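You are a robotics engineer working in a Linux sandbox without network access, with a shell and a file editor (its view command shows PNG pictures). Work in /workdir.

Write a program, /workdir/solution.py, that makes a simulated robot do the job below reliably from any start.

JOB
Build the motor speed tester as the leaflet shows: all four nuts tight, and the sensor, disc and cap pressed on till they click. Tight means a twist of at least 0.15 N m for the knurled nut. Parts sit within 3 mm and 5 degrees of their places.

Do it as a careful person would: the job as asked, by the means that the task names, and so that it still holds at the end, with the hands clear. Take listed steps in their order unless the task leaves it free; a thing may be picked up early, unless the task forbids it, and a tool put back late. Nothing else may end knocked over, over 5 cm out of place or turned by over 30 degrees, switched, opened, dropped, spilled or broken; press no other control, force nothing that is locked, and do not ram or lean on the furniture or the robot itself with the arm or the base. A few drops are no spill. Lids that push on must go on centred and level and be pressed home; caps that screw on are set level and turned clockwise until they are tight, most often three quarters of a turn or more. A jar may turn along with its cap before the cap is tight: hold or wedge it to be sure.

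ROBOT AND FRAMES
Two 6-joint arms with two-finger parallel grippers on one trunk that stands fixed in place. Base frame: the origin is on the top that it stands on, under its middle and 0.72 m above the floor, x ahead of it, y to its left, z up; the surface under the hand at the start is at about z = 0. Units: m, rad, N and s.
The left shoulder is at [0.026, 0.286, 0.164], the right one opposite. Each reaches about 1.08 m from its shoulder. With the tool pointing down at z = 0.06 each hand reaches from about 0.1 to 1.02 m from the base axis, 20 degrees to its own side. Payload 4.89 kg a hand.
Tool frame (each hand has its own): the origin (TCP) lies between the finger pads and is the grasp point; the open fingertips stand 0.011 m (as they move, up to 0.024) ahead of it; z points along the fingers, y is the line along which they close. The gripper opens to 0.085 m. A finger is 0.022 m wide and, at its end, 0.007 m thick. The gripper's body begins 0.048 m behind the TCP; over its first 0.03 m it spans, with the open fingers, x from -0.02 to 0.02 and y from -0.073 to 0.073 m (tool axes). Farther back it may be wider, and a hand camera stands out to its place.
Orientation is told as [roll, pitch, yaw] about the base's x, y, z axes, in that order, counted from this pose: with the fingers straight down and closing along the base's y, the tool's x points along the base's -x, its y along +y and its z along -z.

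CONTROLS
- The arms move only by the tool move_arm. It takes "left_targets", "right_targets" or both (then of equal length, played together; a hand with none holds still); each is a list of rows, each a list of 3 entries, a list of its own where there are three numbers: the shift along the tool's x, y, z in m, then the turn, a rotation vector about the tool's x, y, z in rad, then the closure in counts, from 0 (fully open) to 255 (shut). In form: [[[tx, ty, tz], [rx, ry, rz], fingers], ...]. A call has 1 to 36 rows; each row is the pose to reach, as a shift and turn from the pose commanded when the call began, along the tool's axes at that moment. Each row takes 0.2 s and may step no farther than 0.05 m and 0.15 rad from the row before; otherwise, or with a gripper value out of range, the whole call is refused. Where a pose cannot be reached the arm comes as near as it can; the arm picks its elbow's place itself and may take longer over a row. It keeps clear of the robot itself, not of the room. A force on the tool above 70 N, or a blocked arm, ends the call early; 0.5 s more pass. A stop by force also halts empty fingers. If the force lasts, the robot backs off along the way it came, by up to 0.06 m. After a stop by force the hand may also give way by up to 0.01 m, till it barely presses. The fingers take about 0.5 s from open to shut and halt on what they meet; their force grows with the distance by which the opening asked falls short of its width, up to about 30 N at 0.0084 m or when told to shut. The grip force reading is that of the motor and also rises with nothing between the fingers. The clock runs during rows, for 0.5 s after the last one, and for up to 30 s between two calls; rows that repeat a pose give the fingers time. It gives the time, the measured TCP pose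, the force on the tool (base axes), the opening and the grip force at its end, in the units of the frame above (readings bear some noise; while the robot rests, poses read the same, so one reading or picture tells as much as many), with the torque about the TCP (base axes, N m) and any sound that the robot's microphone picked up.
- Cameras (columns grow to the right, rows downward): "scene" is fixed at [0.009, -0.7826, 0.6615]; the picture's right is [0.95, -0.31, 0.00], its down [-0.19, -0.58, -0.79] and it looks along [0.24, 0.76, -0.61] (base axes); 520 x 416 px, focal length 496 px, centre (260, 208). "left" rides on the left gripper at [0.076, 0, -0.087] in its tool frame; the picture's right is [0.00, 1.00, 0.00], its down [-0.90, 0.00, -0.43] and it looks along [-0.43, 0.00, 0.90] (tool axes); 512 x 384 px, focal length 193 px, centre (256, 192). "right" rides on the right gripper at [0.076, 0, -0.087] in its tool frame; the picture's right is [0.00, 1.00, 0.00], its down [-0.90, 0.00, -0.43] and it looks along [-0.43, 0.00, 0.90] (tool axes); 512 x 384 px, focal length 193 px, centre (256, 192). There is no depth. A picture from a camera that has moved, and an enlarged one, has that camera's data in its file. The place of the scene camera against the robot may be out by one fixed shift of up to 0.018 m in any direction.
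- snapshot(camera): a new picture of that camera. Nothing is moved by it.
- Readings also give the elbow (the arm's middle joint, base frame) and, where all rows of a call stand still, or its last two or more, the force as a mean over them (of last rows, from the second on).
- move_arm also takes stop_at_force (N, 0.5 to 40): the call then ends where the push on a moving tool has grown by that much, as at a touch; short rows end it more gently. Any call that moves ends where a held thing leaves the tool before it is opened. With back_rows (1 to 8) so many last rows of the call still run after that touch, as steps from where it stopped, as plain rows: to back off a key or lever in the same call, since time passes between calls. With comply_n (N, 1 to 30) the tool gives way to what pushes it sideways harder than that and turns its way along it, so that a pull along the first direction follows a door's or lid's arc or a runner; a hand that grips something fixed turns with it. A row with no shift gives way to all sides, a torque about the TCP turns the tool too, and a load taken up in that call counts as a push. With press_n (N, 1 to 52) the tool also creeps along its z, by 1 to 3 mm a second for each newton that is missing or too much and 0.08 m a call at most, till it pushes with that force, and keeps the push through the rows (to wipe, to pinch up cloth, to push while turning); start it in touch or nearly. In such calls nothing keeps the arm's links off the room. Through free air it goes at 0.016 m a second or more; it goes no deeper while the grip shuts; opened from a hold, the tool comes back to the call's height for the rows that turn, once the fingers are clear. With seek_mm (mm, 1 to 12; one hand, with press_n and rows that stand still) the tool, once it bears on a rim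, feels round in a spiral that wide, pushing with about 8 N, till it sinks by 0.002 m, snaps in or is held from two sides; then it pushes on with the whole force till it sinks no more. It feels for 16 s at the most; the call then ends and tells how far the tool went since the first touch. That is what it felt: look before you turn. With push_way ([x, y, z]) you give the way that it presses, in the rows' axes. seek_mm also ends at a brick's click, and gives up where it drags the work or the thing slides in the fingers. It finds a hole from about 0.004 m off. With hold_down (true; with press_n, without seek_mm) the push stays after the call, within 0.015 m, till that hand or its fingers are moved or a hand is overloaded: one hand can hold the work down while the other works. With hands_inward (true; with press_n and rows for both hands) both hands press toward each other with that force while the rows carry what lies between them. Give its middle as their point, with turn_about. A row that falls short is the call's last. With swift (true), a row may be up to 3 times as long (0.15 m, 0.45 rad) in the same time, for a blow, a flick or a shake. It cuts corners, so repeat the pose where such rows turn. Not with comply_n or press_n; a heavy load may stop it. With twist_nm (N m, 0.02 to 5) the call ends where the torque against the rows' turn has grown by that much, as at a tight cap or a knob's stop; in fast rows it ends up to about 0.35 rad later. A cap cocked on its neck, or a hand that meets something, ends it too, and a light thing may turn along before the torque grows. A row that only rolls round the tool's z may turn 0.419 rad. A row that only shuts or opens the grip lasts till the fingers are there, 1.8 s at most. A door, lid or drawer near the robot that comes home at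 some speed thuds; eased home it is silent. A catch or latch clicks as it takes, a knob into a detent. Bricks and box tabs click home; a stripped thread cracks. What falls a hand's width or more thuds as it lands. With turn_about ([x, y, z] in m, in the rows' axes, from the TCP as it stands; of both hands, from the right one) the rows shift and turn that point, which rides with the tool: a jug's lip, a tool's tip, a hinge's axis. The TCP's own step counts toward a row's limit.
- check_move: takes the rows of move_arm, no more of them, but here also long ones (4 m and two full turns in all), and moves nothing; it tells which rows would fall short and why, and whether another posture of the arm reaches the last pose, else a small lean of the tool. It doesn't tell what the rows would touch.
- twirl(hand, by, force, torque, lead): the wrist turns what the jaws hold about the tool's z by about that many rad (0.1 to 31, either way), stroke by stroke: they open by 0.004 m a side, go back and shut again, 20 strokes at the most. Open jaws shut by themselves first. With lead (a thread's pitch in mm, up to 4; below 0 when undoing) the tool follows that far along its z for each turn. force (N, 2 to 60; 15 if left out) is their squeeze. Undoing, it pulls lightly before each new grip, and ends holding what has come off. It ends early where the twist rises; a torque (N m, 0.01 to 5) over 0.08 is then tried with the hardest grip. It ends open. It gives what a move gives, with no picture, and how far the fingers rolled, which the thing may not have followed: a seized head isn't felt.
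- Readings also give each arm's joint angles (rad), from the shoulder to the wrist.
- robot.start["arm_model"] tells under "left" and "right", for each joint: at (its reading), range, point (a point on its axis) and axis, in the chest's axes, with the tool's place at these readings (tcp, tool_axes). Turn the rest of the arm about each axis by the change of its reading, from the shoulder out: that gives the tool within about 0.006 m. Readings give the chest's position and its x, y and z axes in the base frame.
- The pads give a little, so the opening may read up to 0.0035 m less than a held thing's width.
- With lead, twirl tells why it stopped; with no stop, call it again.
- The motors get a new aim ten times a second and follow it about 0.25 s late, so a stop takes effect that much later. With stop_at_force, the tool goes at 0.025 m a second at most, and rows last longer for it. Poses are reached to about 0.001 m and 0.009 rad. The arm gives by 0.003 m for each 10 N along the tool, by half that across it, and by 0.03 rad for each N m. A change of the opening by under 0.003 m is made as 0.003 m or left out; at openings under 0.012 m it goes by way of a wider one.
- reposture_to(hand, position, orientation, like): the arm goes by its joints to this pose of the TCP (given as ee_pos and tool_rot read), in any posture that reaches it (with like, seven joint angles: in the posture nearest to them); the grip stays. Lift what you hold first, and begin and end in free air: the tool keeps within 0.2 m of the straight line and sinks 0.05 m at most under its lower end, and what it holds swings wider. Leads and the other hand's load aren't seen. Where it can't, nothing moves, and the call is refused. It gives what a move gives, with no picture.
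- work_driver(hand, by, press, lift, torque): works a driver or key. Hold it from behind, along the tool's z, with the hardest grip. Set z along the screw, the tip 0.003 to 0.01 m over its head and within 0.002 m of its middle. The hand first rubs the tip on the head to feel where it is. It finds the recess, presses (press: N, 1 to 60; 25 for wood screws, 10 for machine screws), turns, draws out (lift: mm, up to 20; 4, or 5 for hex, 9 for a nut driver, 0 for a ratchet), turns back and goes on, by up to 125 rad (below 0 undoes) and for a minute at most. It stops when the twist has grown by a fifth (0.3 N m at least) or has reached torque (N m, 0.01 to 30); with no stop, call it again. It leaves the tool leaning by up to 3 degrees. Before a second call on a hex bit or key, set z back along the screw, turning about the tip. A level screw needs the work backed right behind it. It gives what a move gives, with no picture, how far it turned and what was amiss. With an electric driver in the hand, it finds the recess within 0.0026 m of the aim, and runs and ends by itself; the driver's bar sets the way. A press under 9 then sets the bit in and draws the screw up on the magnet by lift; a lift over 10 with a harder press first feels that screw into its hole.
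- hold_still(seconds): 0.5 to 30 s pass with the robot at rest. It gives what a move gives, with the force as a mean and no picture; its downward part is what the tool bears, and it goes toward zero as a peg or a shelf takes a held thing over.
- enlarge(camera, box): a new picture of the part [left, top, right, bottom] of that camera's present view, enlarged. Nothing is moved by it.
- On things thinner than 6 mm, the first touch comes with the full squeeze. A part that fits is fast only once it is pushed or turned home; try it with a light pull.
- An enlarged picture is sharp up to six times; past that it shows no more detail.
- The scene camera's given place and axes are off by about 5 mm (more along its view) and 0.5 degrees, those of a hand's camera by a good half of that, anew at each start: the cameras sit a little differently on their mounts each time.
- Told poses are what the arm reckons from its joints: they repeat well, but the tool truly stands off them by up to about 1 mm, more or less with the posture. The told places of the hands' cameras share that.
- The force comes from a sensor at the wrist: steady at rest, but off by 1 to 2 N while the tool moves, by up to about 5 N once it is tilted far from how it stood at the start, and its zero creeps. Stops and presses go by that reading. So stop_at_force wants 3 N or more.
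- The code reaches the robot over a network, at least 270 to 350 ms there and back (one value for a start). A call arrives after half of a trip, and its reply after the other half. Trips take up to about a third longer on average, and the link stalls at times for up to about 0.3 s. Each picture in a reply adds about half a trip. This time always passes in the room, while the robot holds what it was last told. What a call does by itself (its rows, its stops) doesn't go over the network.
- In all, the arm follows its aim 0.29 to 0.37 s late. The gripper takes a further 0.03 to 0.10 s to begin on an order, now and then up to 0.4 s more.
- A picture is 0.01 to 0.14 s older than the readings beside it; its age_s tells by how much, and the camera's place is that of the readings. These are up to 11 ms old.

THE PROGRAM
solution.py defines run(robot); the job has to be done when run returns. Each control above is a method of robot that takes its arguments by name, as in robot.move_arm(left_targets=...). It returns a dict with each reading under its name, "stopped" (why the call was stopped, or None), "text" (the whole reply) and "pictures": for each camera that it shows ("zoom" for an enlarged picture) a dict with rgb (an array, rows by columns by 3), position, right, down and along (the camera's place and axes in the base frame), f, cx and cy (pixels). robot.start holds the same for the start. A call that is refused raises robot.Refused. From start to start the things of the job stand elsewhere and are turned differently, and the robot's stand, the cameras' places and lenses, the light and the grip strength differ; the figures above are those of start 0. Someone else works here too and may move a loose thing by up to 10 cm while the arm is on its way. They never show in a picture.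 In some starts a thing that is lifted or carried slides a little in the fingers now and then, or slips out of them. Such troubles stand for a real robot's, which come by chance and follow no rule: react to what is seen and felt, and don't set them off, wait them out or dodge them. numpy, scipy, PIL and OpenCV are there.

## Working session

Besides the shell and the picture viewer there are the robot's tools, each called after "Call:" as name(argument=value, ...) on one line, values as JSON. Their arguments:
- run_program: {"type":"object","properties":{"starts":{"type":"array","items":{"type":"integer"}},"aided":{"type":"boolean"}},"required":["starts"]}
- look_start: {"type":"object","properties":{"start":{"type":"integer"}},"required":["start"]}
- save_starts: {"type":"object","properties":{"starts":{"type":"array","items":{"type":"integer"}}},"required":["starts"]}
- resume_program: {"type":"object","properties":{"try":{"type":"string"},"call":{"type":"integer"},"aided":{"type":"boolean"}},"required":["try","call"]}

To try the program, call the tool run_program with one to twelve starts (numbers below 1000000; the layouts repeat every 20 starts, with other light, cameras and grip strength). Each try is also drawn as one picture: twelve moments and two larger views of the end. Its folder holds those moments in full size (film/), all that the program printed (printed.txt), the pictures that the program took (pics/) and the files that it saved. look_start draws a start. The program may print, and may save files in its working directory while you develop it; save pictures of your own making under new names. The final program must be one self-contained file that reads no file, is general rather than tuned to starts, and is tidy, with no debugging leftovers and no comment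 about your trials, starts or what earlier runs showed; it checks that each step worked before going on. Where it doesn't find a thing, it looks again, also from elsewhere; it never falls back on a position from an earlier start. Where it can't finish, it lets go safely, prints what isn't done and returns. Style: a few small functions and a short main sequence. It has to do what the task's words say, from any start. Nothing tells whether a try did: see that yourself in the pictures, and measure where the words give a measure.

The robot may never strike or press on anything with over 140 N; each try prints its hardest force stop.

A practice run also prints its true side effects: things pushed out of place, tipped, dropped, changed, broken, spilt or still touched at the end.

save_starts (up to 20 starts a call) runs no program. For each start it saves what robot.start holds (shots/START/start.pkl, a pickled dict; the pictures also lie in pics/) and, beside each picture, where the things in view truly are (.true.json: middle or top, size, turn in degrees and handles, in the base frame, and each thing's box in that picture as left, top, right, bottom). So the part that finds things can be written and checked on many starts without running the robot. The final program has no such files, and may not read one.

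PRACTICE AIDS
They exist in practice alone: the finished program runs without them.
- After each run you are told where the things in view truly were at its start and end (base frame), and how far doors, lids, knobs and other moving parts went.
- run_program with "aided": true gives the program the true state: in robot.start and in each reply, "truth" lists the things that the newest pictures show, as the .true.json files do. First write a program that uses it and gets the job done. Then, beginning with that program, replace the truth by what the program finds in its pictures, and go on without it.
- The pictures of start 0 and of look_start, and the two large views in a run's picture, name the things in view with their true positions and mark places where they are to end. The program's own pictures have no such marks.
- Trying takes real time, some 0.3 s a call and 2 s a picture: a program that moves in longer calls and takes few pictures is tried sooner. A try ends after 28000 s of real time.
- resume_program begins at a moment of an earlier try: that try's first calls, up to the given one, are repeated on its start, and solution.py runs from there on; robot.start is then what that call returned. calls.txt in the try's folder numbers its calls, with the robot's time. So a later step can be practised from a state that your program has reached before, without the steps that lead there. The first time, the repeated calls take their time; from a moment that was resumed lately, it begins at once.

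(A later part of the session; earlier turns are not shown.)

```bash
cd /workdir; ls; wc -l src/*; cat build.sh; cat src/g_build.py
```

```text
ba.py
build.sh
cal27.pkl
cal7.pkl
dat.py
dev.py
e1.py
e2.py
ed.py
fl.py
grid.py
lean.py
lg.py
lib.py
lib0.py
main.py
map.py
metro.py
mont.py
ng.py
o1.txt
o2.txt
ortho0.py
pics
rec.pkl
runs
see.py
see2.py
shots
side.py
solution.py
src
src_v0
src_v1
src_v2
src_v3
src_v4
src_v5
src_v6
src_v7
src_v8
start0
t1.py
t10.py
t11.py
t12.py
t13.py
t14.py
t15.py
t16.py
t2.py
t20.py
t21.py
t22.py
t23.py
t24.py
t25.py
t26.py
t27.py
t28.py
t29.py
t3.py
t30.py
t31.py
t32.py
t33.py
t34.py
t35.py
t36.py
t37.py
t4.py
t40.py
t41.py
t42.py
t43.py
t44.py
t45.py
t46.py
t47.py
t48.py
t5.py
t50.py
t51.py
t52.py
t53.py
t54.py
t55.py
t56.py
t57.py
t58.py
t59.py
t6.py
t60.py
t61.py
t62.py
t63.py
t64.py
t65.py
t66.py
t67.py
t68.py
t69.py
t7.py
t70.py
t71.py
t72.py
t73.py
t74.py
t75.py
t76.py
t77.py
t78.py
t79.py
t8.py
t80.py
t81.py
t82.py
t9.py
tab.py
tab2.py
x_att.py
x_drag.py
x_drop.py
x_fall.py
x_fall2.py
x_reach.py
x_servo.py
x_trunk.py
x_under.py
   79 src/a_geom.py
  222 src/b_shapes.py
  361 src/c_vision.py
  171 src/d_arm.py
  264 src/e_bench.py
  294 src/f_hold.py
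  261 src/g_build.py
 1652 total
#!/bin/sh
# [STOP=k] ./build.sh [final | RUN CALL (embed that state for resume_program)] ; STOP=k ends before step k
cd /workdir
if [ "$1" = final ]; then cat src/*.py | grep -v 'robot.note(' > solution.py; else cat src/*.py dev.py > solution.py; fi
if [ -n "$2" ]; then echo "_RESUME=($2,'$(base64 -w0 runs/$1/state_$2.z)')" >> solution.py; fi
if [ -n "$STOP" ]; then echo "_STOP=$STOP" >> solution.py; fi
if [ -n "$EXTRA" ]; then cat $EXTRA >> solution.py; fi
python3 -c "import solution"


# ---------------------------------------------------------------- building

@dataclass(eq=False)
class Step:
    """A part, the part that takes it, its seat there, and how deep it goes in.

    Proud is how far above its seat it may stop, before it is screwed or pressed home, without being caught.
    """
    shape: Shape
    host: Shape
    seat: np.ndarray
    ways_round: int
    depth: float
    proud: float


POST_STEPS = [Step(POST, BASE, pose(x / 1000, y / 1000, 0.014), 4, 0.106, 0.003) for x, y in STUDS]
STEPS = (POST_STEPS + [Step(PLATE, BASE, pose(z=0.104), 2, 0.016, 0)]
         + [Step(NUT, BASE, pose(x / 1000, y / 1000, 0.112), 24, 0.008, 0.0065) for x, y in STUDS]
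         + [Step(MOTOR, PLATE, pose(z=-0.061), 1, 0.076, 0.0025),
            Step(SENSOR, PLATE, pose(-0.039, 0, 0.001), 2, 0.007, 0.004),
            Step(DISC, MOTOR, pose(z=0.086), 1, 0.032, 0.0045),
            Step(CAP, DISC, pose(z=0.018), 24, 0.014, 0.0045)])
ATTEMPTS = 7


def seats(bench, step):
    """The poses in which the step's part may end."""
    host = next(thing for thing in bench.tester if thing.shape is step.host)
    return [host.pose @ step.seat @ pose(yaw=2 * PI * k / step.ways_round) for k in range(step.ways_round)]


def nearest_seat(bench, step, P):
    return min(seats(bench, step), key=lambda seat: abs(yaw_of(inv(seat) @ P)))


def height(bench, step):
    """How far the held part is above its seat."""
    return (bench.load(bench.arm.hand)[0].pose - seats(bench, step)[0])[2, 3]


def easiest_seat(bench, step, hand, width):
    """The seat that is easiest to serve with the hand so placed on the part, or None."""
    options = [(strain(bench, seat @ hand, width + 0.008), seat) for seat in seats(bench, step)]
    cost, seat = min(options, key=lambda option: option[0])
    return seat if cost < np.inf else None


def fetch(bench, step, again):
    """Take up the step's part in such a way that it can go on its seat; if need be, stand it up first."""
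    for part in bench.find_all(step.shape, fell=again):
        for _ in range(8):
            if part.shape is step.shape:
                leans = LEANS[:5] if step.shape is PLATE else [0]
                for grip in ranked_grips(bench, part, *(grips(part.shape, lean) for lean in leans)):
                    if easiest_seat(bench, step, grip.pose, grip.width) is not None:
                        return pick(bench, part, grip)
            placed = tip_up(bench, part) or move_aside(bench, part)
            part = placed and bench.find(placed)
            if not part:
                break
    raise Failed(f"no {step.shape.name} is to be seen within reach")


def line_up(bench, step):
    """Bring the held part just over its seat, going by fresh pictures of both."""
    def over_seat(height):
        return raised(nearest_seat(bench, step, seat) @ inv(bench.held.pose), step.depth + height)

    seat = easiest_seat(bench, step, inv(bench.held.pose), bench.arm.read("opening"))
    if seat is None:
        raise Failed(f"the {step.shape.name} can't be brought to its seat")
    H = over_seat(0.03)
    if step.shape.radius > 0.04:
        H = max((H @ pose(y=aside) for aside in (0.085, -0.085)),
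                key=lambda P: bench.allows(P) * bench.clearance(P))
    bench.go(H)
    bench.follow_tester()
    measure_held(bench)
    if apart(H, over_seat(0)) > 0.01:
        bench.arm.straight(over_seat(0.03))
    bench.arm.straight(over_seat(0.005))


def square_up(bench, step):
    """Turn the held part square to its seat, at the height where it is."""
    P = bench.load(bench.arm.hand)[0].pose
    seat = nearest_seat(bench, step, P)
    if abs(yaw_of(inv(seat) @ P)) > 0.025 and step.ways_round < 24:
        bench.arm.straight(raised(seat, height(bench, step)) @ inv(bench.held.pose))


def lower(bench, step):
    """Lower the part on to its seat, feeling for the hole wherever it catches."""
    arm = bench.arm
    for leeway in 0, 0.0015, 0.0015, 0.0015:
        arm.straight(raised(arm.aim, -height(bench, step) - 0.004), stop_at_force=8)
        before = height(bench, step)
        bench.robot.note("LEFT", step.shape.name, (1000 * step_to(nearest_seat(bench, step, bench.load(arm.hand)[0].pose), bench.load(arm.hand)[0].pose)).round(1))
        if before < step.proud + leeway:
            return
        arm.press(15, seek_mm=4 if before > step.depth - 0.004 else 2)
        bench.robot.note("SOUGHT", step.shape.name, (1000 * step_to(nearest_seat(bench, step, bench.load(arm.hand)[0].pose), bench.load(arm.hand)[0].pose)).round(1))
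        if before - height(bench, step) < 0.001:
            measure_held(bench)
            square_up(bench, step)
    raise Failed(f"the {step.shape.name} does not go in")


def tighten(bench, step):
    """Run the nut down its stud until it is both down and tight."""
    arm = bench.arm
    for _ in range(6):
        arm.hear(bench.robot.twirl(hand=arm.side, by=31, torque=0.25, lead=1.0))
        bench.robot.note("TWIRLED", height(bench, step) * 1000, arm.reply["stopped"])
        reason = arm.reply["stopped"] or ""
        if "twist" in reason and height(bench, step) < 0.0025:
            return
        if "nothing" in reason:
            raise Failed("the nut fell off its stud")
        z = arm.aim[2, 3] + max(0, 0.001 - height(bench, step))
        arm.straight(pose(*seats(bench, step)[0][:2, 3], z, yaw_of(arm.aim)))
    raise Failed("the nut does not come tight")


def click_home(bench, step):
    """Press the held part on until it clicks."""
    arm = bench.arm
    for force in 35, 50:
        arm.press(force)
        bench.robot.note("PRESSED", step.shape.name, height(bench, step) * 1000, arm.sounds)
        if re.search("snap|click", " ".join(arm.sounds)):
            return
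    raise Failed(f"the {step.shape.name} did not click")


def look_at_seat(bench, step):
    """The step's part as it is seen on its seat, or None. The tester may have been shifted meanwhile."""
    shape, seat = step.shape, seats(bench, step)[0]
    reach = max(0.004, 0.1 * shape.radius)
    bench.tester.append(Thing(shape, seat))
    try:
        part = bench.inspect(bench.tester[-1], (reach, reach, 0.008 * (shape is not NUT), 0, 0, shape.play[5]))
        if not part or part.score < SURE and not (shape is NUT and bench.view.shows_colour(part)):
            return None
        x, y, *_, turn = step_to(seat, part.pose)
        if shape is not PLATE:
            bench.follow_tester()
        elif np.hypot(x, y) + 0.08 * abs(turn) > 0.0015:  # more than its play on the studs
            bench.place_tester(Thing(PLATE, seat @ pose(x, y, 0, turn)))
        return part
    finally:
        bench.tester.pop()


def take_at_seat(bench, step):
    """Take hold of the part again if it is on its seat already, and turn it square."""
    part = look_at_seat(bench, step)
    for grip in ranked_grips(bench, part, grips(step.shape)) if part else []:
        bench.held = grasp(bench, part, grip)
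        square_up(bench, step)
        return True
    return False


def confirm(bench, step, foot):
    """See that the part, let go of at this pose, sits in its place; then count it to the tester."""
    part = look_at_seat(bench, step)
    if not part:
        raise Failed(f"the {step.shape.name} is not on its seat")
    seat = nearest_seat(bench, step, foot)
    miss = step_to(seat, part.pose)
    askew = wrap(miss[5], step.shape.period) if step.shape.period else 0
    bench.robot.note("CONFIRM", step.shape.name, (miss[:3] * 1000).round(1), np.degrees(askew).round(1))
    if np.hypot(*miss[:2]) > 0.0027 or miss[2] > 0.003 or abs(askew) > 0.055:
        raise Failed(f"the {step.shape.name} does not sit true")
    bench.tester.append(Thing(step.shape, seat @ pose(*miss[:2], 0, askew)))
    bench.arm.sounds.clear()


def turned_posts(bench):
    """The steps whose posts no longer stand square, before the plate covers them."""
    bench.go(bench.viewpoint(bench.deck()))
    bench.follow_tester()
    for step in POST_STEPS:
        seat = seats(bench, step)[0]
        post = min(bench.tester, key=lambda thing: apart(thing.pose, seat))
        seen = bench.spot(post, (0.003, 0.003, 0, 0, 0, 0.7))
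        if not seen or abs(wrap(yaw_of(inv(seat) @ seen.pose), PI / 2)) > 0.07:
            bench.tester.remove(post)
            return [step]
    return []


def fit(bench, step, again):
    """Take the step's part, set it on its seat, make it fast, and see that it sits there."""
    if bench.held or not (again and take_at_seat(bench, step)):
        if not bench.held:
            fetch(bench, step, again)
        line_up(bench, step)
        bench.arm.sounds.clear()
    lower(bench, step)
    foot = bench.load(bench.arm.hand)[0].pose
    if step.shape is NUT:
        tighten(bench, step)
    if step.shape in (SENSOR, DISC, CAP):
        click_home(bench, step)
    let_go(bench)
    confirm(bench, step, foot)


def back_off(bench):
    """Draw the hand back, letting go of whatever does not come along."""
    arm = bench.arm
    with suppress(Failed):
        if bench.held and arm.straight(raised(arm.aim, 0.04), stop_at_force=12) and arm.read("opening") > 0.003:
            return
    let_go(bench)


def get_ready(bench, step, mishaps):
    """Know how things stand. After a mishap, draw back and look round anew."""
    if mishaps:
        back_off(bench)
    if mishaps or not bench.survey:
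        bench.idle.stand_aside()
        bench.take_stock()
    if bench.held and (mishaps % 2 == 0 or bench.held.shape is not step.shape or tilt_of(bench.held.pose) > 0.1):
        put_down(bench)
    if not bench.held:
        make_room(bench)


def withdraw(bench):
    """Put down what the hand still holds, and lift the hand clear."""
    with suppress(Failed, bench.robot.Refused):
        back_off(bench)
        if bench.held:
            put_down(bench)
        bench.arm.straight(raised(bench.arm.aim, max(0, 0.28 - bench.arm.aim[2, 3])))


def run(robot):
    bench, todo, begun, mishaps = Bench(robot), list(STEPS), [], 0
    while todo and mishaps < ATTEMPTS and len(begun) < 3 * len(STEPS):
        try:
            get_ready(bench, todo[0], mishaps)
            if not begun and not bench.held:
                gather(bench)
            if todo[0].shape is PLATE and not bench.held:
                todo[:0] = turned_posts(bench)
            begun.append(todo[0])
            fit(bench, todo[0], again=begun.count(todo[0]) > 1)
            todo, mishaps = todo[1:], 0
        except (Failed, robot.Refused) as trouble:
            print(f"While at the {todo[0].shape.name}: {trouble}.")
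            mishaps += 1
    withdraw(bench)
    print("Not fitted: " + ", ".join(step.shape.name for step in todo) if todo else "The tester is built.")
```

```bash
cd /workdir; cat src/a_geom.py src/b_shapes.py
```

```text
"""Build the motor speed tester: posts, top plate, nuts, motor, sensor, disc and cap.

One arm does the work while the other stands aside. Every part is found by laying its known
outline over the hand camera's pictures, is measured again in the fingers, and is then set
down by feel. Poses are 4 x 4 matrices in the base frame. A part's origin is the middle of
its foot; the hand's is the TCP, with z pointing up the fingers and y along their closing.
"""
import re
from contextlib import suppress
from dataclasses import dataclass, field, replace
from functools import cache, partial
from itertools import chain, product

import cv2
import numpy as np
from scipy.spatial import ConvexHull
from scipy.spatial.transform import Rotation

PI = np.pi


class Failed(Exception):
    """A step did not work."""


class OutOfReach(Failed):
    """A move was not begun, because there is no clear way for it."""


# ---------------------------------------------------------------- poses

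def pose(x=0.0, y=0.0, z=0.0, yaw=0.0, pitch=0.0, roll=0.0):
    T = np.eye(4)
    T[:3, :3] = Rotation.from_euler("xyz", [roll, pitch, yaw]).as_matrix()
    T[:3, 3] = x, y, z
    return T


def nudge(step):
    """The pose made of a shift (first three) and a rotation vector (last three)."""
    T = np.eye(4)
    T[:3, :3] = cv2.Rodrigues(np.array(step[3:6], float))[0]
    T[:3, 3] = step[:3]
    return T


def step_to(A, B):
    """The shift and rotation vector from pose A to pose B, in the axes of A."""
    T = inv(A) @ B
    return np.r_[T[:3, 3], Rotation.from_matrix(T[:3, :3]).as_rotvec()]


def inv(T):
    return np.linalg.inv(T)


def moved(T, points):
    return np.asarray(points) @ T[:3, :3].T + T[:3, 3]


def raised(T, dz):
    return pose(z=dz) @ T


def yaw_of(T):
    return np.arctan2(T[1, 0] - T[0, 1], T[0, 0] + T[1, 1])


def tilt_of(T):
    return np.arccos(np.clip(T[2, 2], -1, 1))


def wrap(angle, period=2 * PI):
    return (angle + period / 2) % period - period / 2


def apart(A, B):
    """The level distance between two poses."""
    return np.hypot(*(A[:2, 3] - B[:2, 3]))


# ---------------------------------------------------------------- shapes (drawn in mm)

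def ring(radius, x=0, y=0, sides=32):
    angles = np.linspace(0, 2 * PI, sides, endpoint=False)
    return [x, y] + radius / np.cos(PI / sides) * np.c_[np.cos(angles), np.sin(angles)]


def oblong(half_x, half_y, x=0, y=0):
    return [x, y] + np.array([(-1, -1), (1, -1), (1, 1), (-1, 1)]) * [half_x, half_y]


def wrapped(*outlines):
    points = np.vstack(outlines)
    return points[ConvexHull(points).vertices]


def rim(outline, z):
    return np.c_[outline, np.full(len(outline), z)]


def prism(outline, low, high):
    return np.r_[rim(outline, low), rim(outline, high)]


def frame(outline, low, high):
    """All the edges of a prism."""
    return [rim(outline, low), rim(outline, high)] + [prism([corner], low, high) for corner in outline]


def barrel(radius, low, high):
    """The rims of a cylinder, and its flanks as they show when it lies on its side."""
    return frame(ring(radius), low, high)[:2] + [prism([(0, y)], low, high) for y in (-radius, radius)]


def dotted(loops, spacing):
    """Points along the given closed outlines, and the outline's direction at each."""
    points, ways = [np.zeros((0, 3))], [np.zeros((0, 3))]
    for a, b in [line for loop in loops for line in zip(loop, np.roll(loop, -1, 0))]:
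        length = np.linalg.norm(b - a)
        count = max(1, round(length / spacing))
        points.append(np.linspace(a, b, 2 * count + 1)[1::2])
        ways.append(np.tile((b - a) / length, (count, 1)))
    return np.vstack(points) / 1000, np.vstack(ways)


class Shape:
    """Convex blocks that fill a thing, and the closed outlines that a picture shows of it.

    The outlines repeat after a turn by the period. The key is the detail that does not.
    The tint is a strong hue and the height at which it shows. Of a smooth thing only the silhouette counts.
    A long thing may rest on something with one end, and then rolls and leans by up to the angles given.
    """

    def __init__(self, name, blocks, outlines=(), spacing=3, period=0.0, key=(), tint=None,
                 smooth=False, leans=(0, 0)):
        self.name, self.period, self.tint, self.smooth = name, period, tint, smooth
        self.upright, self.lie, self.kinds = self, pose(), [self]
        hulls = [ConvexHull(block) for block in blocks]
        self.blocks = [hull.points[hull.vertices] / 1000 for hull in hulls]
        self.walls = [np.unique(hull.equations.round(5), axis=0) / [1, 1, 1, 1000] for hull in hulls]
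        facets = np.vstack([hull.points[hull.simplices] for hull in hulls])
        skin = np.vstack([dotted(facets, 5)[0], *self.blocks])
        self.skin = skin[np.unique((skin / 0.003).round(), axis=0, return_index=True)[1]]
        self.radius = np.hypot(*skin[:, :2].T).max()
        self.height = skin[:, 2].max()
        self.play = (0.006, 0.006, 0.012 * any(leans), *leans, min(period / 2, 0.006 / self.radius))
        self.edges, self.ways = dotted(outlines, spacing)
        self.key = dotted(key, 0.5)

    def distance(self, points):
        """How far points (in the shape's own axes) lie outside it, at the least."""
        return np.min([(points @ w[:, :3].T + w[:, 3]).max(-1) for w in self.walls], axis=0)


@dataclass(eq=False)
class Thing:
    shape: Shape
    pose: np.ndarray
    score: float = 0.0
    pivot: np.ndarray = field(default_factory=pose)

    def lowest(self):
        return moved(self.pose, self.shape.skin)[:, 2].min()

    def gap(self, other):
        rough = apart(self.pose, other.pose) - self.shape.radius - other.shape.radius
        if rough > 0.03 + 0.2 * (tilt_of(self.pose) + tilt_of(other.pose)):
            return 0.03
        T = inv(self.pose) @ other.pose
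        return min(0.03, self.shape.distance(moved(T, other.shape.skin)).min(),
                   other.shape.distance(moved(inv(T), self.shape.skin)).min())

    def hides(self, points, eye):
        """Which of the points this thing hides from the eye."""
        points, eye = moved(inv(self.pose), points), moved(inv(self.pose), eye)
        hidden = np.zeros(len(points), bool)
        for walls in self.shape.walls:
            start = points @ walls[:, :3].T + walls[:, 3] + 0.0003
            rise = (eye - points) @ walls[:, :3].T + 1e-12
            enter = np.where(rise < 0, -start / rise, 0).max(1)
            leave = np.where(rise > 0, -start / rise, 1).min(1)
            hidden |= (np.maximum(enter, 0) < leave) & (leave < 1)
        return hidden


class Fallen(Shape):
    """A part as it lies after a fall: spun about its axis, then tilted toward x, both in degrees.

    Its origin is on the table, under the point of its axis that is the given way up from its foot.
    Tipped back by a quarter turn at the most, it takes the shape given first.
    """

    def __init__(self, tipped, spin, tilt, way_up, outlines, key=(), period=2 * PI, leans=(0, 0)):
        part = tipped.upright
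        lie = pose(pitch=np.radians(tilt)) @ pose(z=-way_up / 1000, yaw=np.radians(spin))
        lie = raised(lie, -Thing(part, lie).lowest())
        blocks = [1000 * moved(lie, block) for block in part.blocks]
        outlines, key = ([1000 * moved(lie, loop / 1000) for loop in loops] for loops in (outlines, key))
        tint = part.tint and (part.tint[0], 0.02)
        super().__init__(part.name, blocks, outlines, 3 if any(leans) else 1.5, period, key, tint, leans=leans)
        shown = ~Thing(self, pose()).hides(self.edges, np.array([0, 0, 0.3]))
        self.edges, self.ways = self.edges[shown], self.ways[shown]
        self.upright, self.lie, self.tipped = part, lie, tipped
        part.kinds.append(self)


def gap(these, those):
    return min([a.gap(b) for a in these for b in those], default=0.03)


def stripe(index):
    angles = (index + 0.75) * PI / 12 + np.array([-1, -1, 1, 1]) * 0.0675
    return np.c_[np.cos(angles), np.sin(angles)] * np.array([33, 44.25, 44.25, 33])[:, None]


STUDS = [(x, y) for x in (-80, 80) for y in (-25, 25)]
PEGS = [(x, y) for x in (-22, 22) for y in (-22, 22)]
PLATE_RIM = np.array([(94, 37), (66, 37), (66, 29), (-66, 29), (-66, 37), (-94, 37)])
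FLANGE = wrapped(ring(19.9), ring(5.3, 0, 23.5, 16), ring(5.3, 0, -23.5, 16))

BASE = Shape("base",
             [prism(oblong(100, 42), 0, 13)] + [prism(ring(3, *p, 8), 13, 119) for p in STUDS],
             [rim(oblong(99.9, 41.9), 13)] + [rim(ring(2, *p, 12), 120) for p in STUDS],
             spacing=5, period=PI)
POST = Shape("post", [prism(oblong(7.5, 7.5), 0, 90)],
             [rim(oblong(7.35, 7.35), 90), rim(ring(3.75, sides=16), 90)], spacing=1.5, period=PI / 2)
BOARD = Shape("peg board", [prism(oblong(40, 40), 0, 8), prism(oblong(25, 25), 8, 26)],
              [rim(oblong(40, 40), 8)], period=PI / 2)
PLATE = Shape("top plate",
              [prism(oblong(66, 29), 0, 8), prism(oblong(14, 37, 80), 0, 8),
               prism(oblong(14, 37, -80), 0, 8), prism(oblong(2, 26), 8, 15)],
              [rim(np.r_[PLATE_RIM, -PLATE_RIM], 8), rim(ring(19), 8)]
              + [rim(ring(3.55, *p, 12), 8) for p in STUDS],
              spacing=4, period=PI, key=[rim(oblong(4.3, 10.3, -39), 8)], leans=(0.03, 0.1))
NUT = Shape("nut", [prism(ring(8), 0, 3.5), prism(ring(11), 3.5, 14)],
            [rim(ring(10.25), 14), rim(ring(3.3, sides=16), 14)], tint=(47, 0.014))
MOTOR = Shape("motor",
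              [prism(ring(17), 0, 46), prism(ring(18), 46, 69), prism(FLANGE, 69, 74),
               prism(ring(7.75, sides=12), 74, 86), prism(ring(5, sides=12), 86, 117)],
              [rim(FLANGE, 74.2), rim(ring(2.4, 0, 23.5, 12), 74.2), rim(ring(2.4, 0, -23.5, 12), 74.2),
               rim(ring(7.85, sides=24), 86.2)], period=PI,
              key=[rim([(-3.8, 3), (3.8, 3)], 117.6)], tint=(42, 0.08))
SENSOR = Shape("sensor", [prism(oblong(11, 14), 7, 19), prism(oblong(4, 10), 0, 7)],
               [rim(oblong(11, 14), 19), rim(oblong(3, 3, 0, 5), 20), rim(oblong(3, 3, 0, -5), 20)],
               spacing=2, period=PI, tint=(145, 0.019))
DISC = Shape("disc", [prism(ring(46, sides=24), 0, 3.7), prism(ring(12.5, sides=16), 3.7, 18)],
             [rim(stripe(k), 3.7) for k in range(24)], spacing=6, period=PI / 12,
             key=[rim([(-3.8, 3.45), (3.8, 3.45)], 18), rim(np.minimum(ring(5.35), [9, 3.45]), 18)])
CAP = Shape("cap", [prism(ring(12.9), 0.5, 18.3)], [rim(ring(12.9), 18.3), rim(ring(12.9), 0.5)],
            tint=(0, 0.018), smooth=True)

POST_DOWN = Fallen(POST, 0, 90, 45, [np.array([(-7.5, y, 45 + z) for y, z in oblong(7.4, 45)])],
                   period=PI, leans=(0.06, 0.2))
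MOTOR_DOWN = Fallen(MOTOR, 0, 88, 80, barrel(17, 0, 16) + barrel(17, 16, 46)[2:] + barrel(17.8, 46, 69)
                    + barrel(20, 69, 74)[:2] + barrel(7.75, 74, 86) + barrel(5, 86, 116.5)[1:], leans=(0, 0.15))
NUT_LEANING = Fallen(NUT, 0, 49, 8.5, barrel(10.5, 3.7, 14) + [rim(ring(3.3, sides=16), 14)])
NUT_DOWN = Fallen(NUT, 0, 90, 8.5, barrel(10.8, 3.7, 14) + barrel(7.9, 0, 3.2))
NUT_OVER = Fallen(NUT_DOWN, 0, 180, 0, [rim(ring(10.8), 5), rim(ring(3.3, sides=16), 0)],
                  [rim(ring(9.2), 2.5)], period=0)
CAP_DOWN = Fallen(CAP, 0, 90, 9.5, barrel(12.9, 0.1, 18.9) + [rim(ring(13), 15.5)])
CAP_OVER = Fallen(CAP_DOWN, 0, 180, 0, [rim(ring(12.9), 0.5), rim(ring(5.2), 0.5)],
                  [rim(ring(4, 5), 0.5)], period=0)
SENSOR_EDGES = (frame(oblong(11, 14), 7, 19) + frame(oblong(4, 10), 1, 7)
                + [rim(oblong(3, 3, 0, y), 20) for y in (-5, 5)])
SENSOR_LEANING, SENSOR_DOWN, SENSOR_STEEP, SENSOR_ON_END = (
    Fallen(SENSOR, spin, tilt, 13, SENSOR_EDGES) for spin, tilt in ((0, 40), (0, 90), (90, 54), (90, 90)))
SENSOR_OVER = Fallen(SENSOR_DOWN, 0, 180, 13, SENSOR_EDGES, period=PI)
OVERTURNED = {NUT: NUT_OVER, CAP: CAP_OVER}  # their outlines are much like those of the upright parts

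PATCH = Shape("table", [prism(oblong(90, 90), 0, 1)], [rim(oblong(90, 90), 0)], spacing=90)
LEAFLET = Shape("leaflet",
                [np.r_[rim(oblong(97, 204, 97), 0), rim(oblong(21, 204, 173), 265)]],
                [np.array([(0, -210, 0), (0, 210, 0), (152, 210, 265), (152, -210, 265)])], spacing=10)
WALL = Shape("wall", [prism(oblong(100, 1000, 300), 0, 700)])  # seen from a leaflet's foot
TRUNK = Shape("trunk", [np.r_[prism(oblong(80, 55, -30), 0, 140), rim(oblong(80, 55, -130), 600)]])
COLUMN = Shape("arm's foot", [prism(ring(76, sides=16), 0, 25), prism(ring(62, sides=16), 25, 235)])
HOUSING = Shape("arm's shoulder",
                [np.r_[prism(ring(66, sides=12), 0, 165), prism(ring(35, sides=12), 0, 205)]])
UPPER_ARM = Shape("upper arm", [prism(ring(52, sides=8), z, z + 100) for z in range(0, 400, 100)])


def tip_length(opening):
    """How far the fingertips stand ahead of the TCP."""
    return 0.057 * np.sqrt(1 - (opening / 0.114 - 0.104) ** 2) - 0.0329


@cache
def gripper(opening):
    """The hand's shape at an opening given in mm."""
    w, tip = opening / 2, -1000 * tip_length(opening / 1000)
    finger = [[(11, w, tip), (11, w + 7.5, tip), (11, w + 13, tip + 7), (11, w + 13, tip + 38),
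               (11, w, tip + 38)],
              [(14, w + 8, tip + 20), (14, w + 14, tip + 20), (20, w + 34, tip + 45), (20, w, tip + 38),
               (20, 63 + w / 3, 65 + w * 0.7), (20, 30, 105), (20, 12, 60)]]
    blocks = [np.r_[np.multiply(part, [1, side, 1]), np.multiply(part, [-1, side, 1])]
              for part in finger for side in (-1, 1)]
    return Shape("hand", blocks + [
        prism(oblong(20, 30), 49, 103), prism(oblong(37, 30), 75, 103),
        prism(ring(46, sides=12), 103, 300),
        prism(oblong(13, 18, 43), 85, 125), prism(oblong(31, 14, -68), 84, 120)])
```

```bash
cd /workdir; cat src/c_vision.py
```

```text
# ---------------------------------------------------------------- pictures

SEEN, SURE, PLAIN = 0.45, 0.65, 0.85  # shares of an outline that a picture has to show
MOUNT_SPREAD = np.array([0.003, 0.003, 0.006, 0.005, 0.005, 0.005])


class View:
    """A picture and its camera. The mount is the camera's error, shared by all its pictures."""

    def __init__(self, picture, mount, cover=()):
        self.told = np.eye(4)
        self.told[:3] = np.transpose([picture[k] for k in ("right", "down", "along", "position")])
        self.mount, self.focal, self.middle = mount, picture["f"], (picture["cx"], picture["cy"])
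        self.cover = cover
        self.colour = cv2.GaussianBlur(np.float32(picture["rgb"]), (0, 0), 0.8)
        tone = np.log(self.colour + 20)
        self.tone = 2 * tone - tone.mean(2, keepdims=True)
        self.field = edge_field(self.tone)
        self.clear = np.pad(np.ones(np.subtract(tone.shape[:2], 6), np.float32), 3)

    def silhouette(self, things):
        covered = np.zeros(self.clear.shape, np.uint8)
        for points in [moved(thing.pose, block) for thing in things for block in thing.shape.blocks]:
            if self.depth(points).min() > 0.005:
                cv2.fillConvexPoly(covered, cv2.convexHull(np.int32(self.pixels(points))), 1)
        return covered

    def mask(self, things):
        """Leave the part of the picture that these things cover out of account."""
        self.clear *= 1 - self.silhouette(things)

    @property
    def camera(self):
        return self.told @ nudge(self.mount)

    def depth(self, points):
        return moved(inv(self.camera), points)[..., 2]

    def pixels(self, points):
        seen = moved(inv(self.camera), points)
        return seen[..., :2] / np.maximum(seen[..., 2:], 1e-3) * self.focal + self.middle

    def normals(self, points, ways):
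        """Where edges lie in the picture, and the directions across them."""
        at = self.pixels(points)
        along = self.pixels(points + 1e-4 * ways) - at
        return at, along[..., ::-1] * [1, -1] / (np.linalg.norm(along, axis=-1, keepdims=True) + 1e-9)

    def visible(self, thing, others=()):
        points, eye = moved(thing.pose, thing.shape.edges), self.camera[:3, 3]
        seen = lookup(self.clear, self.pixels(points)[None])[0] > 0.99
        for other in (*self.cover, *others):
            seen &= ~other.hides(points, eye)
        return seen & ~thing.hides(points + thing.shape.smooth * (points - eye), eye)

    def shows_colour(self, thing):
        """Whether the thing has its tint here."""
        hue, z = thing.shape.tint
        spots = self.pixels(moved(thing.pose, [rim(ring(radius), z) for radius in (0.005, 0.007, 0.009)]))
        return tinted(lookup(self.colour, spots), hue).mean(1).max() > 0.45

    def stands_out(self, thing):
        """Whether the thing's tint fills its silhouette, and ends there."""
        inside, tint = self.silhouette([thing]), tinted(self.colour, thing.shape.tint[0])
        border = cv2.dilate(inside, np.ones((31, 31))) - inside
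        return cv2.mean(tint, inside)[0] - cv2.mean(tint, border)[0] > 0.45

    def mottled(self, thing):
        """Whether the picture is uneven along the thing's key."""
        tones = lookup(self.tone, self.pixels(moved(thing.pose, thing.shape.key[0]))[None]).mean(2)
        return abs(tones - np.roll(tones, 3)).mean() > 0.075


def lookup(image, pixels, way=cv2.INTER_LINEAR):
    return cv2.remap(image, np.float32(np.clip(pixels - 0.5, -9, 9999)), None, way)


def edge_field(tone):
    """Each pixel's edge as a vector at twice its normal's angle, of length 0 to 1."""
    gx, gy = cv2.Sobel(tone, -1, 1, 0) / 8, cv2.Sobel(tone, -1, 0, 1) / 8
    field = np.dstack([(gx * gx - gy * gy).sum(2), 2 * (gx * gy).sum(2)])
    return field / (np.linalg.norm(field, axis=2, keepdims=True) + 0.0025)


def doubled(normals):
    x, y = normals[..., 0], normals[..., 1]
    return np.stack([x * x - y * y, 2 * x * y], -1)


def tinted(colour, hue):
    """How well colours match a strong hue (in degrees), from 0 to 1. Glare may be any hue."""
    hsv = cv2.cvtColor(np.float32(colour) / 255, cv2.COLOR_RGB2HSV)
    match = (np.clip(2 - abs(wrap(hsv[..., 0] - hue, 360)) / 16, 0, 1)
             * np.clip(hsv[..., 1] * 6 - 1.5, 0, 1))
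    return np.maximum(match, 0.4 * (colour[..., 1] > 0.9 * np.percentile(colour[..., 1], 99.9)))


# ---------------------------------------------------------------- finding things on the table

CELL = 0.002


def peaks(heights, count, spacing):
    """The highest cells of a map, no two of them nearer than the spacing."""
    left = heights.copy()
    for _ in range(count):
        row, column = np.unravel_index(left.argmax(), left.shape)
        cv2.circle(left, (column, row), int(spacing / CELL), -1, -1)
        yield row, column


class Survey:
    """Pictures of the table, laid out flat at any height and searched for outlines."""

    def __init__(self, views, y, x=0.33, reach=(0.37, 0.6)):
        self.views, self.layers = views, {}
        self.grid = np.dstack(np.meshgrid(*[np.arange(-half, half, CELL) for half in reach])) + [x, y]

    def flatten(self, z, picture_of, sharpness):
        """A mean of what the views show at height z, in which steep views weigh more; and where any does."""
        points = np.dstack([self.grid, np.full(self.grid.shape[:2], z)])
        layer, total = 0, 0
        for view in self.views:
            at = view.pixels(points)
            steep = (view.camera[2, 3] - z) / np.linalg.norm(points - view.camera[:3, 3], axis=2)
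            weight = np.float32(cv2.erode(lookup(view.clear, at), np.ones((5, 5))) * steep ** sharpness)
            layer, total = layer + np.atleast_3d(picture_of(view, at)) * weight[..., None], total + weight
        return layer / (total[..., None] + 1e-6), total > 0.01

    def edges(self, z):
        if z not in self.layers:
            self.layers[z] = self.flatten(z, lambda view, at: edge_field(lookup(view.tone, at)), 8)
        return self.layers[z]

    def tint(self, hue, z):
        def blots(view, at):
            return cv2.dilate(cv2.blur(tinted(lookup(view.colour, at), hue), (3, 3)), np.ones((9, 9)))

        return self.flatten(z, blots, 2)[0][..., 0]

    def match(self, shape, z, yaw):
        """How well the shape's outline fits at each place, turned so and standing at height z."""
        points = moved(pose(z=z, yaw=yaw), shape.edges)
        across = doubled(moved(pose(yaw=yaw + PI / 2), shape.ways))
        margin = int(shape.radius / CELL) + 2
        rows, columns = self.grid.shape[:2]
        total = np.zeros((rows, columns), np.float32)
        levels = (points[:, 2] / CELL).round() * CELL
        for level in np.unique(levels):
            field = np.pad(self.edges(level)[0].transpose(2, 0, 1), [(0, 0)] + [(margin, margin)] * 2)
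            chosen = levels == level
            cells = np.int32((points[chosen, :2] / CELL).round()) + margin
            for (i, j), weights in zip(cells, across[chosen] / len(points)):
                for plane, weight in zip(field, weights):
                    total = cv2.scaleAdd(plane[j:j + rows, i:i + columns], weight, total)
        return total

    def candidates(self, shape, count, heights=None):
        """The likeliest places of a shape, best first."""
        if count < 1:
            return []
        heights = heights or ((0.0, 0.012) if shape is PLATE else (0.0,))
        turns = max(1, int(shape.period * shape.radius / 0.004))
        trials = list(product(heights, np.arange(turns) * shape.period / turns))
        best, index = np.full(self.grid.shape[:2], -1, np.float32), 0
        for k, trial in enumerate(trials):
            score = self.match(shape, *trial)
            best, index = np.maximum(best, score), np.where(score > best, k, index)
        if shape.tint:
            best *= np.minimum(1, 0.25 + self.tint(*shape.tint))
        best *= np.clip(2 - abs(self.grid[..., 1] - self.grid[..., 1].mean()) / 0.32, 0.7, 1)
        return [Thing(shape, pose(*self.grid[at], *trials[index[at]]), best[at])
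                for at in peaks(best, count, max(0.012, 0.6 * shape.radius))]

    def guesses(self, shape, heights):
        """The likeliest poses of a part that may stand or lie in any way."""
        return [guess for kind, z in product(shape.kinds, heights)
                for guess in self.candidates(kind, 2, [z]) if guess.score > 0.25]

    def marks(self):
        """How much shows at or next to each place of the table, from 0 to 1; 1 where it is out of sight."""
        edges, seen = self.edges(0.0)
        return cv2.dilate(np.where(seen, np.linalg.norm(edges, axis=2), 1), np.ones((3, 3)))

    def changes(self, marks):
        """The places where something shows that is not among these earlier marks."""
        fresh = cv2.GaussianBlur(np.linalg.norm(self.edges(0.0)[0], axis=2) * (1 - marks), (0, 0), 4)
        fresh *= np.all(abs(self.grid - self.grid.mean((0, 1))) < (0.27, 0.43), axis=2)
        return [pose(*self.grid[at]) for at in peaks(fresh, 8, 0.06) if fresh[at] > 0.25]

    def room(self, points):
        """How far each of these points lies from anything on the table that is more than a line."""
        edges, seen = self.edges(0.0)
        taken = np.uint8(np.linalg.norm(cv2.blur(edges, (2, 2)), axis=2) > 0.4)
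        for operation, size in (cv2.MORPH_CLOSE, 9), (cv2.MORPH_OPEN, 7):
            taken = cv2.morphologyEx(taken, operation, np.ones((size, size)))
        room = CELL * cv2.distanceTransform(np.uint8(seen & (taken == 0)), cv2.DIST_L2, 3)
        return lookup(room, (points[..., :2] - self.grid[0, 0]) / CELL + 0.5)


# ---------------------------------------------------------------- measuring things

def rate(poses, points, ways, view, blur):
    """For each pose, the sum of the edges met by an outline, and how many of its points show."""
    field = cv2.GaussianBlur(view.field, (0, 0), blur)
    turns = poses[:, :3, :3].transpose(0, 2, 1)
    at, across = view.normals(points @ turns + poses[:, None, :3, 3], ways @ turns)
    clear = lookup(view.clear, at)
    return ((lookup(field, at) * doubled(across)).sum(2) * clear).sum(1), clear.sum(1)


def search(thing, views, spread, others=()):
    """Move a thing to the best of many poses round it; spread bounds each of the six ways."""
    dice = np.random.default_rng(0)
    best = thing.pose
    for scale in 1.0, 0.4, 0.15:
        steps = dice.uniform(-scale, scale, (1500, 6)) * spread
        poses = np.tile(np.eye(4), (len(steps), 1, 1))
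        poses[:, :3, :3], poses[:, :3, 3] = Rotation.from_rotvec(steps[:, 3:]).as_matrix(), steps[:, :3]
        poses, total = best @ thing.pivot @ poses @ inv(thing.pivot), 0
        for view in views:
            seen = view.visible(thing, others)
            if seen.any():
                blur = 0.7 + 0.1 * scale * max(spread[:3]) * view.focal / view.depth(best[:3, 3])
                total = total + rate(poses, thing.shape.edges[seen], thing.shape.ways[seen], view, blur)[0]
        best = poses[np.argmax(total)]
    thing.pose = best


def nearest_edges(view, points, ways, reach):
    """The picture's edge next to each point: its place, its normal and whether there is one."""
    at, across = view.normals(points, ways)
    offsets = np.arange(-reach - 1.25, reach + 1.3, 0.25)
    colours = lookup(view.colour, at[:, None] + offsets[:, None] * across[:, None], cv2.INTER_CUBIC)
    change = colours[:, 8:] - colours[:, :-8]
    slope = np.linalg.norm(2 * change - change.mean(2, keepdims=True), axis=2)
    slope /= colours.mean((1, 2))[:, None] + 20
    before, here, after, offsets = slope[:, :-2], slope[:, 1:-1], slope[:, 2:], offsets[5:-5]
    merit = ((here >= before) & (here > after)) * here * np.exp(-(offsets / reach) ** 2)
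    pick = np.arange(len(at)), merit.argmax(1)
    shift = offsets[pick[1]] + 0.125 * (after - before)[pick] / (2 * here - before - after + 1e-9)[pick]
    return at + np.clip(shift, -reach, reach)[:, None] * across, across, merit[pick] > 0.05


def solve(misfit, values, prior, sigma):
    """One round of least squares that heeds the prior and pays little heed to stray edges."""
    free = np.flatnonzero(sigma)
    misses, ways = misfit(values), np.eye(len(values))[free]
    slopes = np.transpose([(misfit(values + 1e-5 * way) - misses) / 1e-5 for way in ways])
    stiffness, step = np.take(sigma, free) ** -2.0, np.zeros(len(free))
    for _ in range(12):
        weighed = slopes.T / (0.1 + (misses + slopes @ step) ** 2)
        step = -np.linalg.solve(weighed @ slopes + np.diag(stiffness),
                                weighed @ misses + stiffness * (values - prior)[free])
    return values + step @ ways


def snap(thing, views, spread, others):
    """Fit a thing to the edges in the pictures, and score it by the share of its outline found."""
    start, step = thing.pose @ thing.pivot, np.zeros(6)

    def misfit(step):
        thing.pose = start @ nudge(step) @ inv(thing.pivot)
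        return np.concatenate([((view.pixels(moved(thing.pose, points)) - at) * across).sum(1) / reach
                               for view, points, at, across, reach in pairs] + [[]])

    for leeway in np.geomspace(0.0015, 0.0003, 7):
        pairs, shown = [], 0
        for view in views:
            seen = view.visible(thing, others)
            if seen.any():
                points, ways = thing.shape.edges[seen], thing.shape.ways[seen] @ thing.pose[:3, :3].T
                reach = 1 + leeway * view.focal / view.depth(moved(thing.pose, points.mean(0)))
                at, across, found = nearest_edges(view, moved(thing.pose, points), ways, reach)
                pairs.append((view, points[found], at[found], across[found], reach))
                shown += seen.sum()
        step = solve(misfit, step, 0, spread)
        misses = misfit(step)
    thing.score = (abs(misses) < 0.5).sum() / max(shown, 0.25 * len(thing.shape.edges))


def measure(thing, views, spread=None, others=()):
    """A copy of the thing, where the pictures show it."""
    thing, spread = replace(thing), thing.shape.play if spread is None else spread
    search(thing, views, spread, others)
    snap(thing, views, spread, others)
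    return thing


def likeliest(guesses, views, others):
    """Those guesses that the pictures bear out, at whatever height, the best first."""
    fits = []
    for guess in guesses:
        rise = 0.006 * (len(views) > 1 or guess.pose[2, 3] > 0)
        fit = measure(guess, views, np.maximum(guess.shape.play, [0, 0, rise, 0, 0, 0]), others)
        coloured = not fit.shape.tint or any(view.shows_colour(fit) for view in views)
        if fit.score > SEEN and fit.pose[2, 3] > -0.005 and coloured:
            fits.append(fit)
    return sorted(fits, key=lambda fit: -fit.score)


def variants(part):
    """A small part in all the ways in which it might stand or lie at its place."""
    return [Thing(kind, part.pose @ pose(yaw=turn)) for kind in part.shape.upright.kinds
            for turn in np.arange(0, kind.period + 0.01, 0.5)]


def calibrate(thing, views):
    """Fit the camera's mount, and the thing's place, so that all pictures of the thing agree."""
    mount, start, edges = views[0].mount, thing.pose, thing.shape.edges
    copies = [measure(thing, [view], (0.01, 0.01, 0.012, 0.01, 0.01, 0.06)) for view in views]
    best = max(copy.score for copy in copies)
    wanted = [(view, view.pixels(moved(copy.pose, edges)))
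              for view, copy in zip(views, copies) if copy.score > 0.6 * best]

    def misfit(values):
        mount[:], thing.pose = values[:6], start @ nudge(values[6:])
        return np.concatenate([(view.pixels(moved(thing.pose, edges)) - at).ravel() / view.focal * 100
                               for view, at in wanted])

    values = np.r_[mount, np.zeros(6)]
    for _ in range(4):
        values = solve(misfit, values, 0, np.r_[MOUNT_SPREAD, 0.02, 0.02, 0, 0, 0, 0.2])
    misfit(values)


def key_merits(thing, views):
    """The turns of a thing that its outline leaves open, and how well its key fits in each."""
    turns = np.arange(0, 2 * PI - 0.01, thing.shape.period)
    poses = np.array([thing.pose @ pose(yaw=turn) for turn in turns])
    merits = sum(rate(poses, *thing.shape.key, view, 0.0002 * view.focal / view.depth(poses[0, :3, 3]))[0]
                 for view in views)
    return poses, merits / len(thing.shape.key[0])


def find_mat(view):
    """The y of the middle of the blue mat."""
    x, y = np.meshgrid(np.arange(0.05, 0.7, 0.01), np.arange(-1.2, 1.2, 0.01), indexing="ij")
    points = np.dstack([x, y, 0 * x])
    red, green, blue = lookup(view.colour, view.pixels(points)).transpose(2, 0, 1)
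    blueness = (blue - np.maximum(red, 0.7 * green)) / (blue + red + 10)
    mat = (blueness > 0.72 * np.percentile(blueness, 97)) & (blue < 200)
    cover = np.convolve(mat.sum(0), np.ones(54), "same")
    return y[0, cover >= 0.97 * cover.max()].mean()


def find_leaflets(views, middle):
    """The leaflets that stand behind and beside the mat."""
    places = np.array(list(product(np.arange(0.35, 0.65, 0.005), middle + np.arange(-0.8, 0.8, 0.01))))
    poses = np.tile(np.eye(4), (len(places), 1, 1))
    poses[:, :2, 3] = places
    met, shown = np.sum([rate(poses, LEAFLET.edges[::3], LEAFLET.ways[::3], view, 1.5)
                         for view in views], axis=0)
    merit, found = met / (shown + 10), []
    while merit.max() > 0:
        best = merit.argmax()
        merit[abs(places[:, 1] - places[best, 1]) < 0.45] = 0
        found.append(measure(Thing(LEAFLET, poses[best]), views, (0.02, 0.03, 0, 0, 0, 0.07)))
    return found
```

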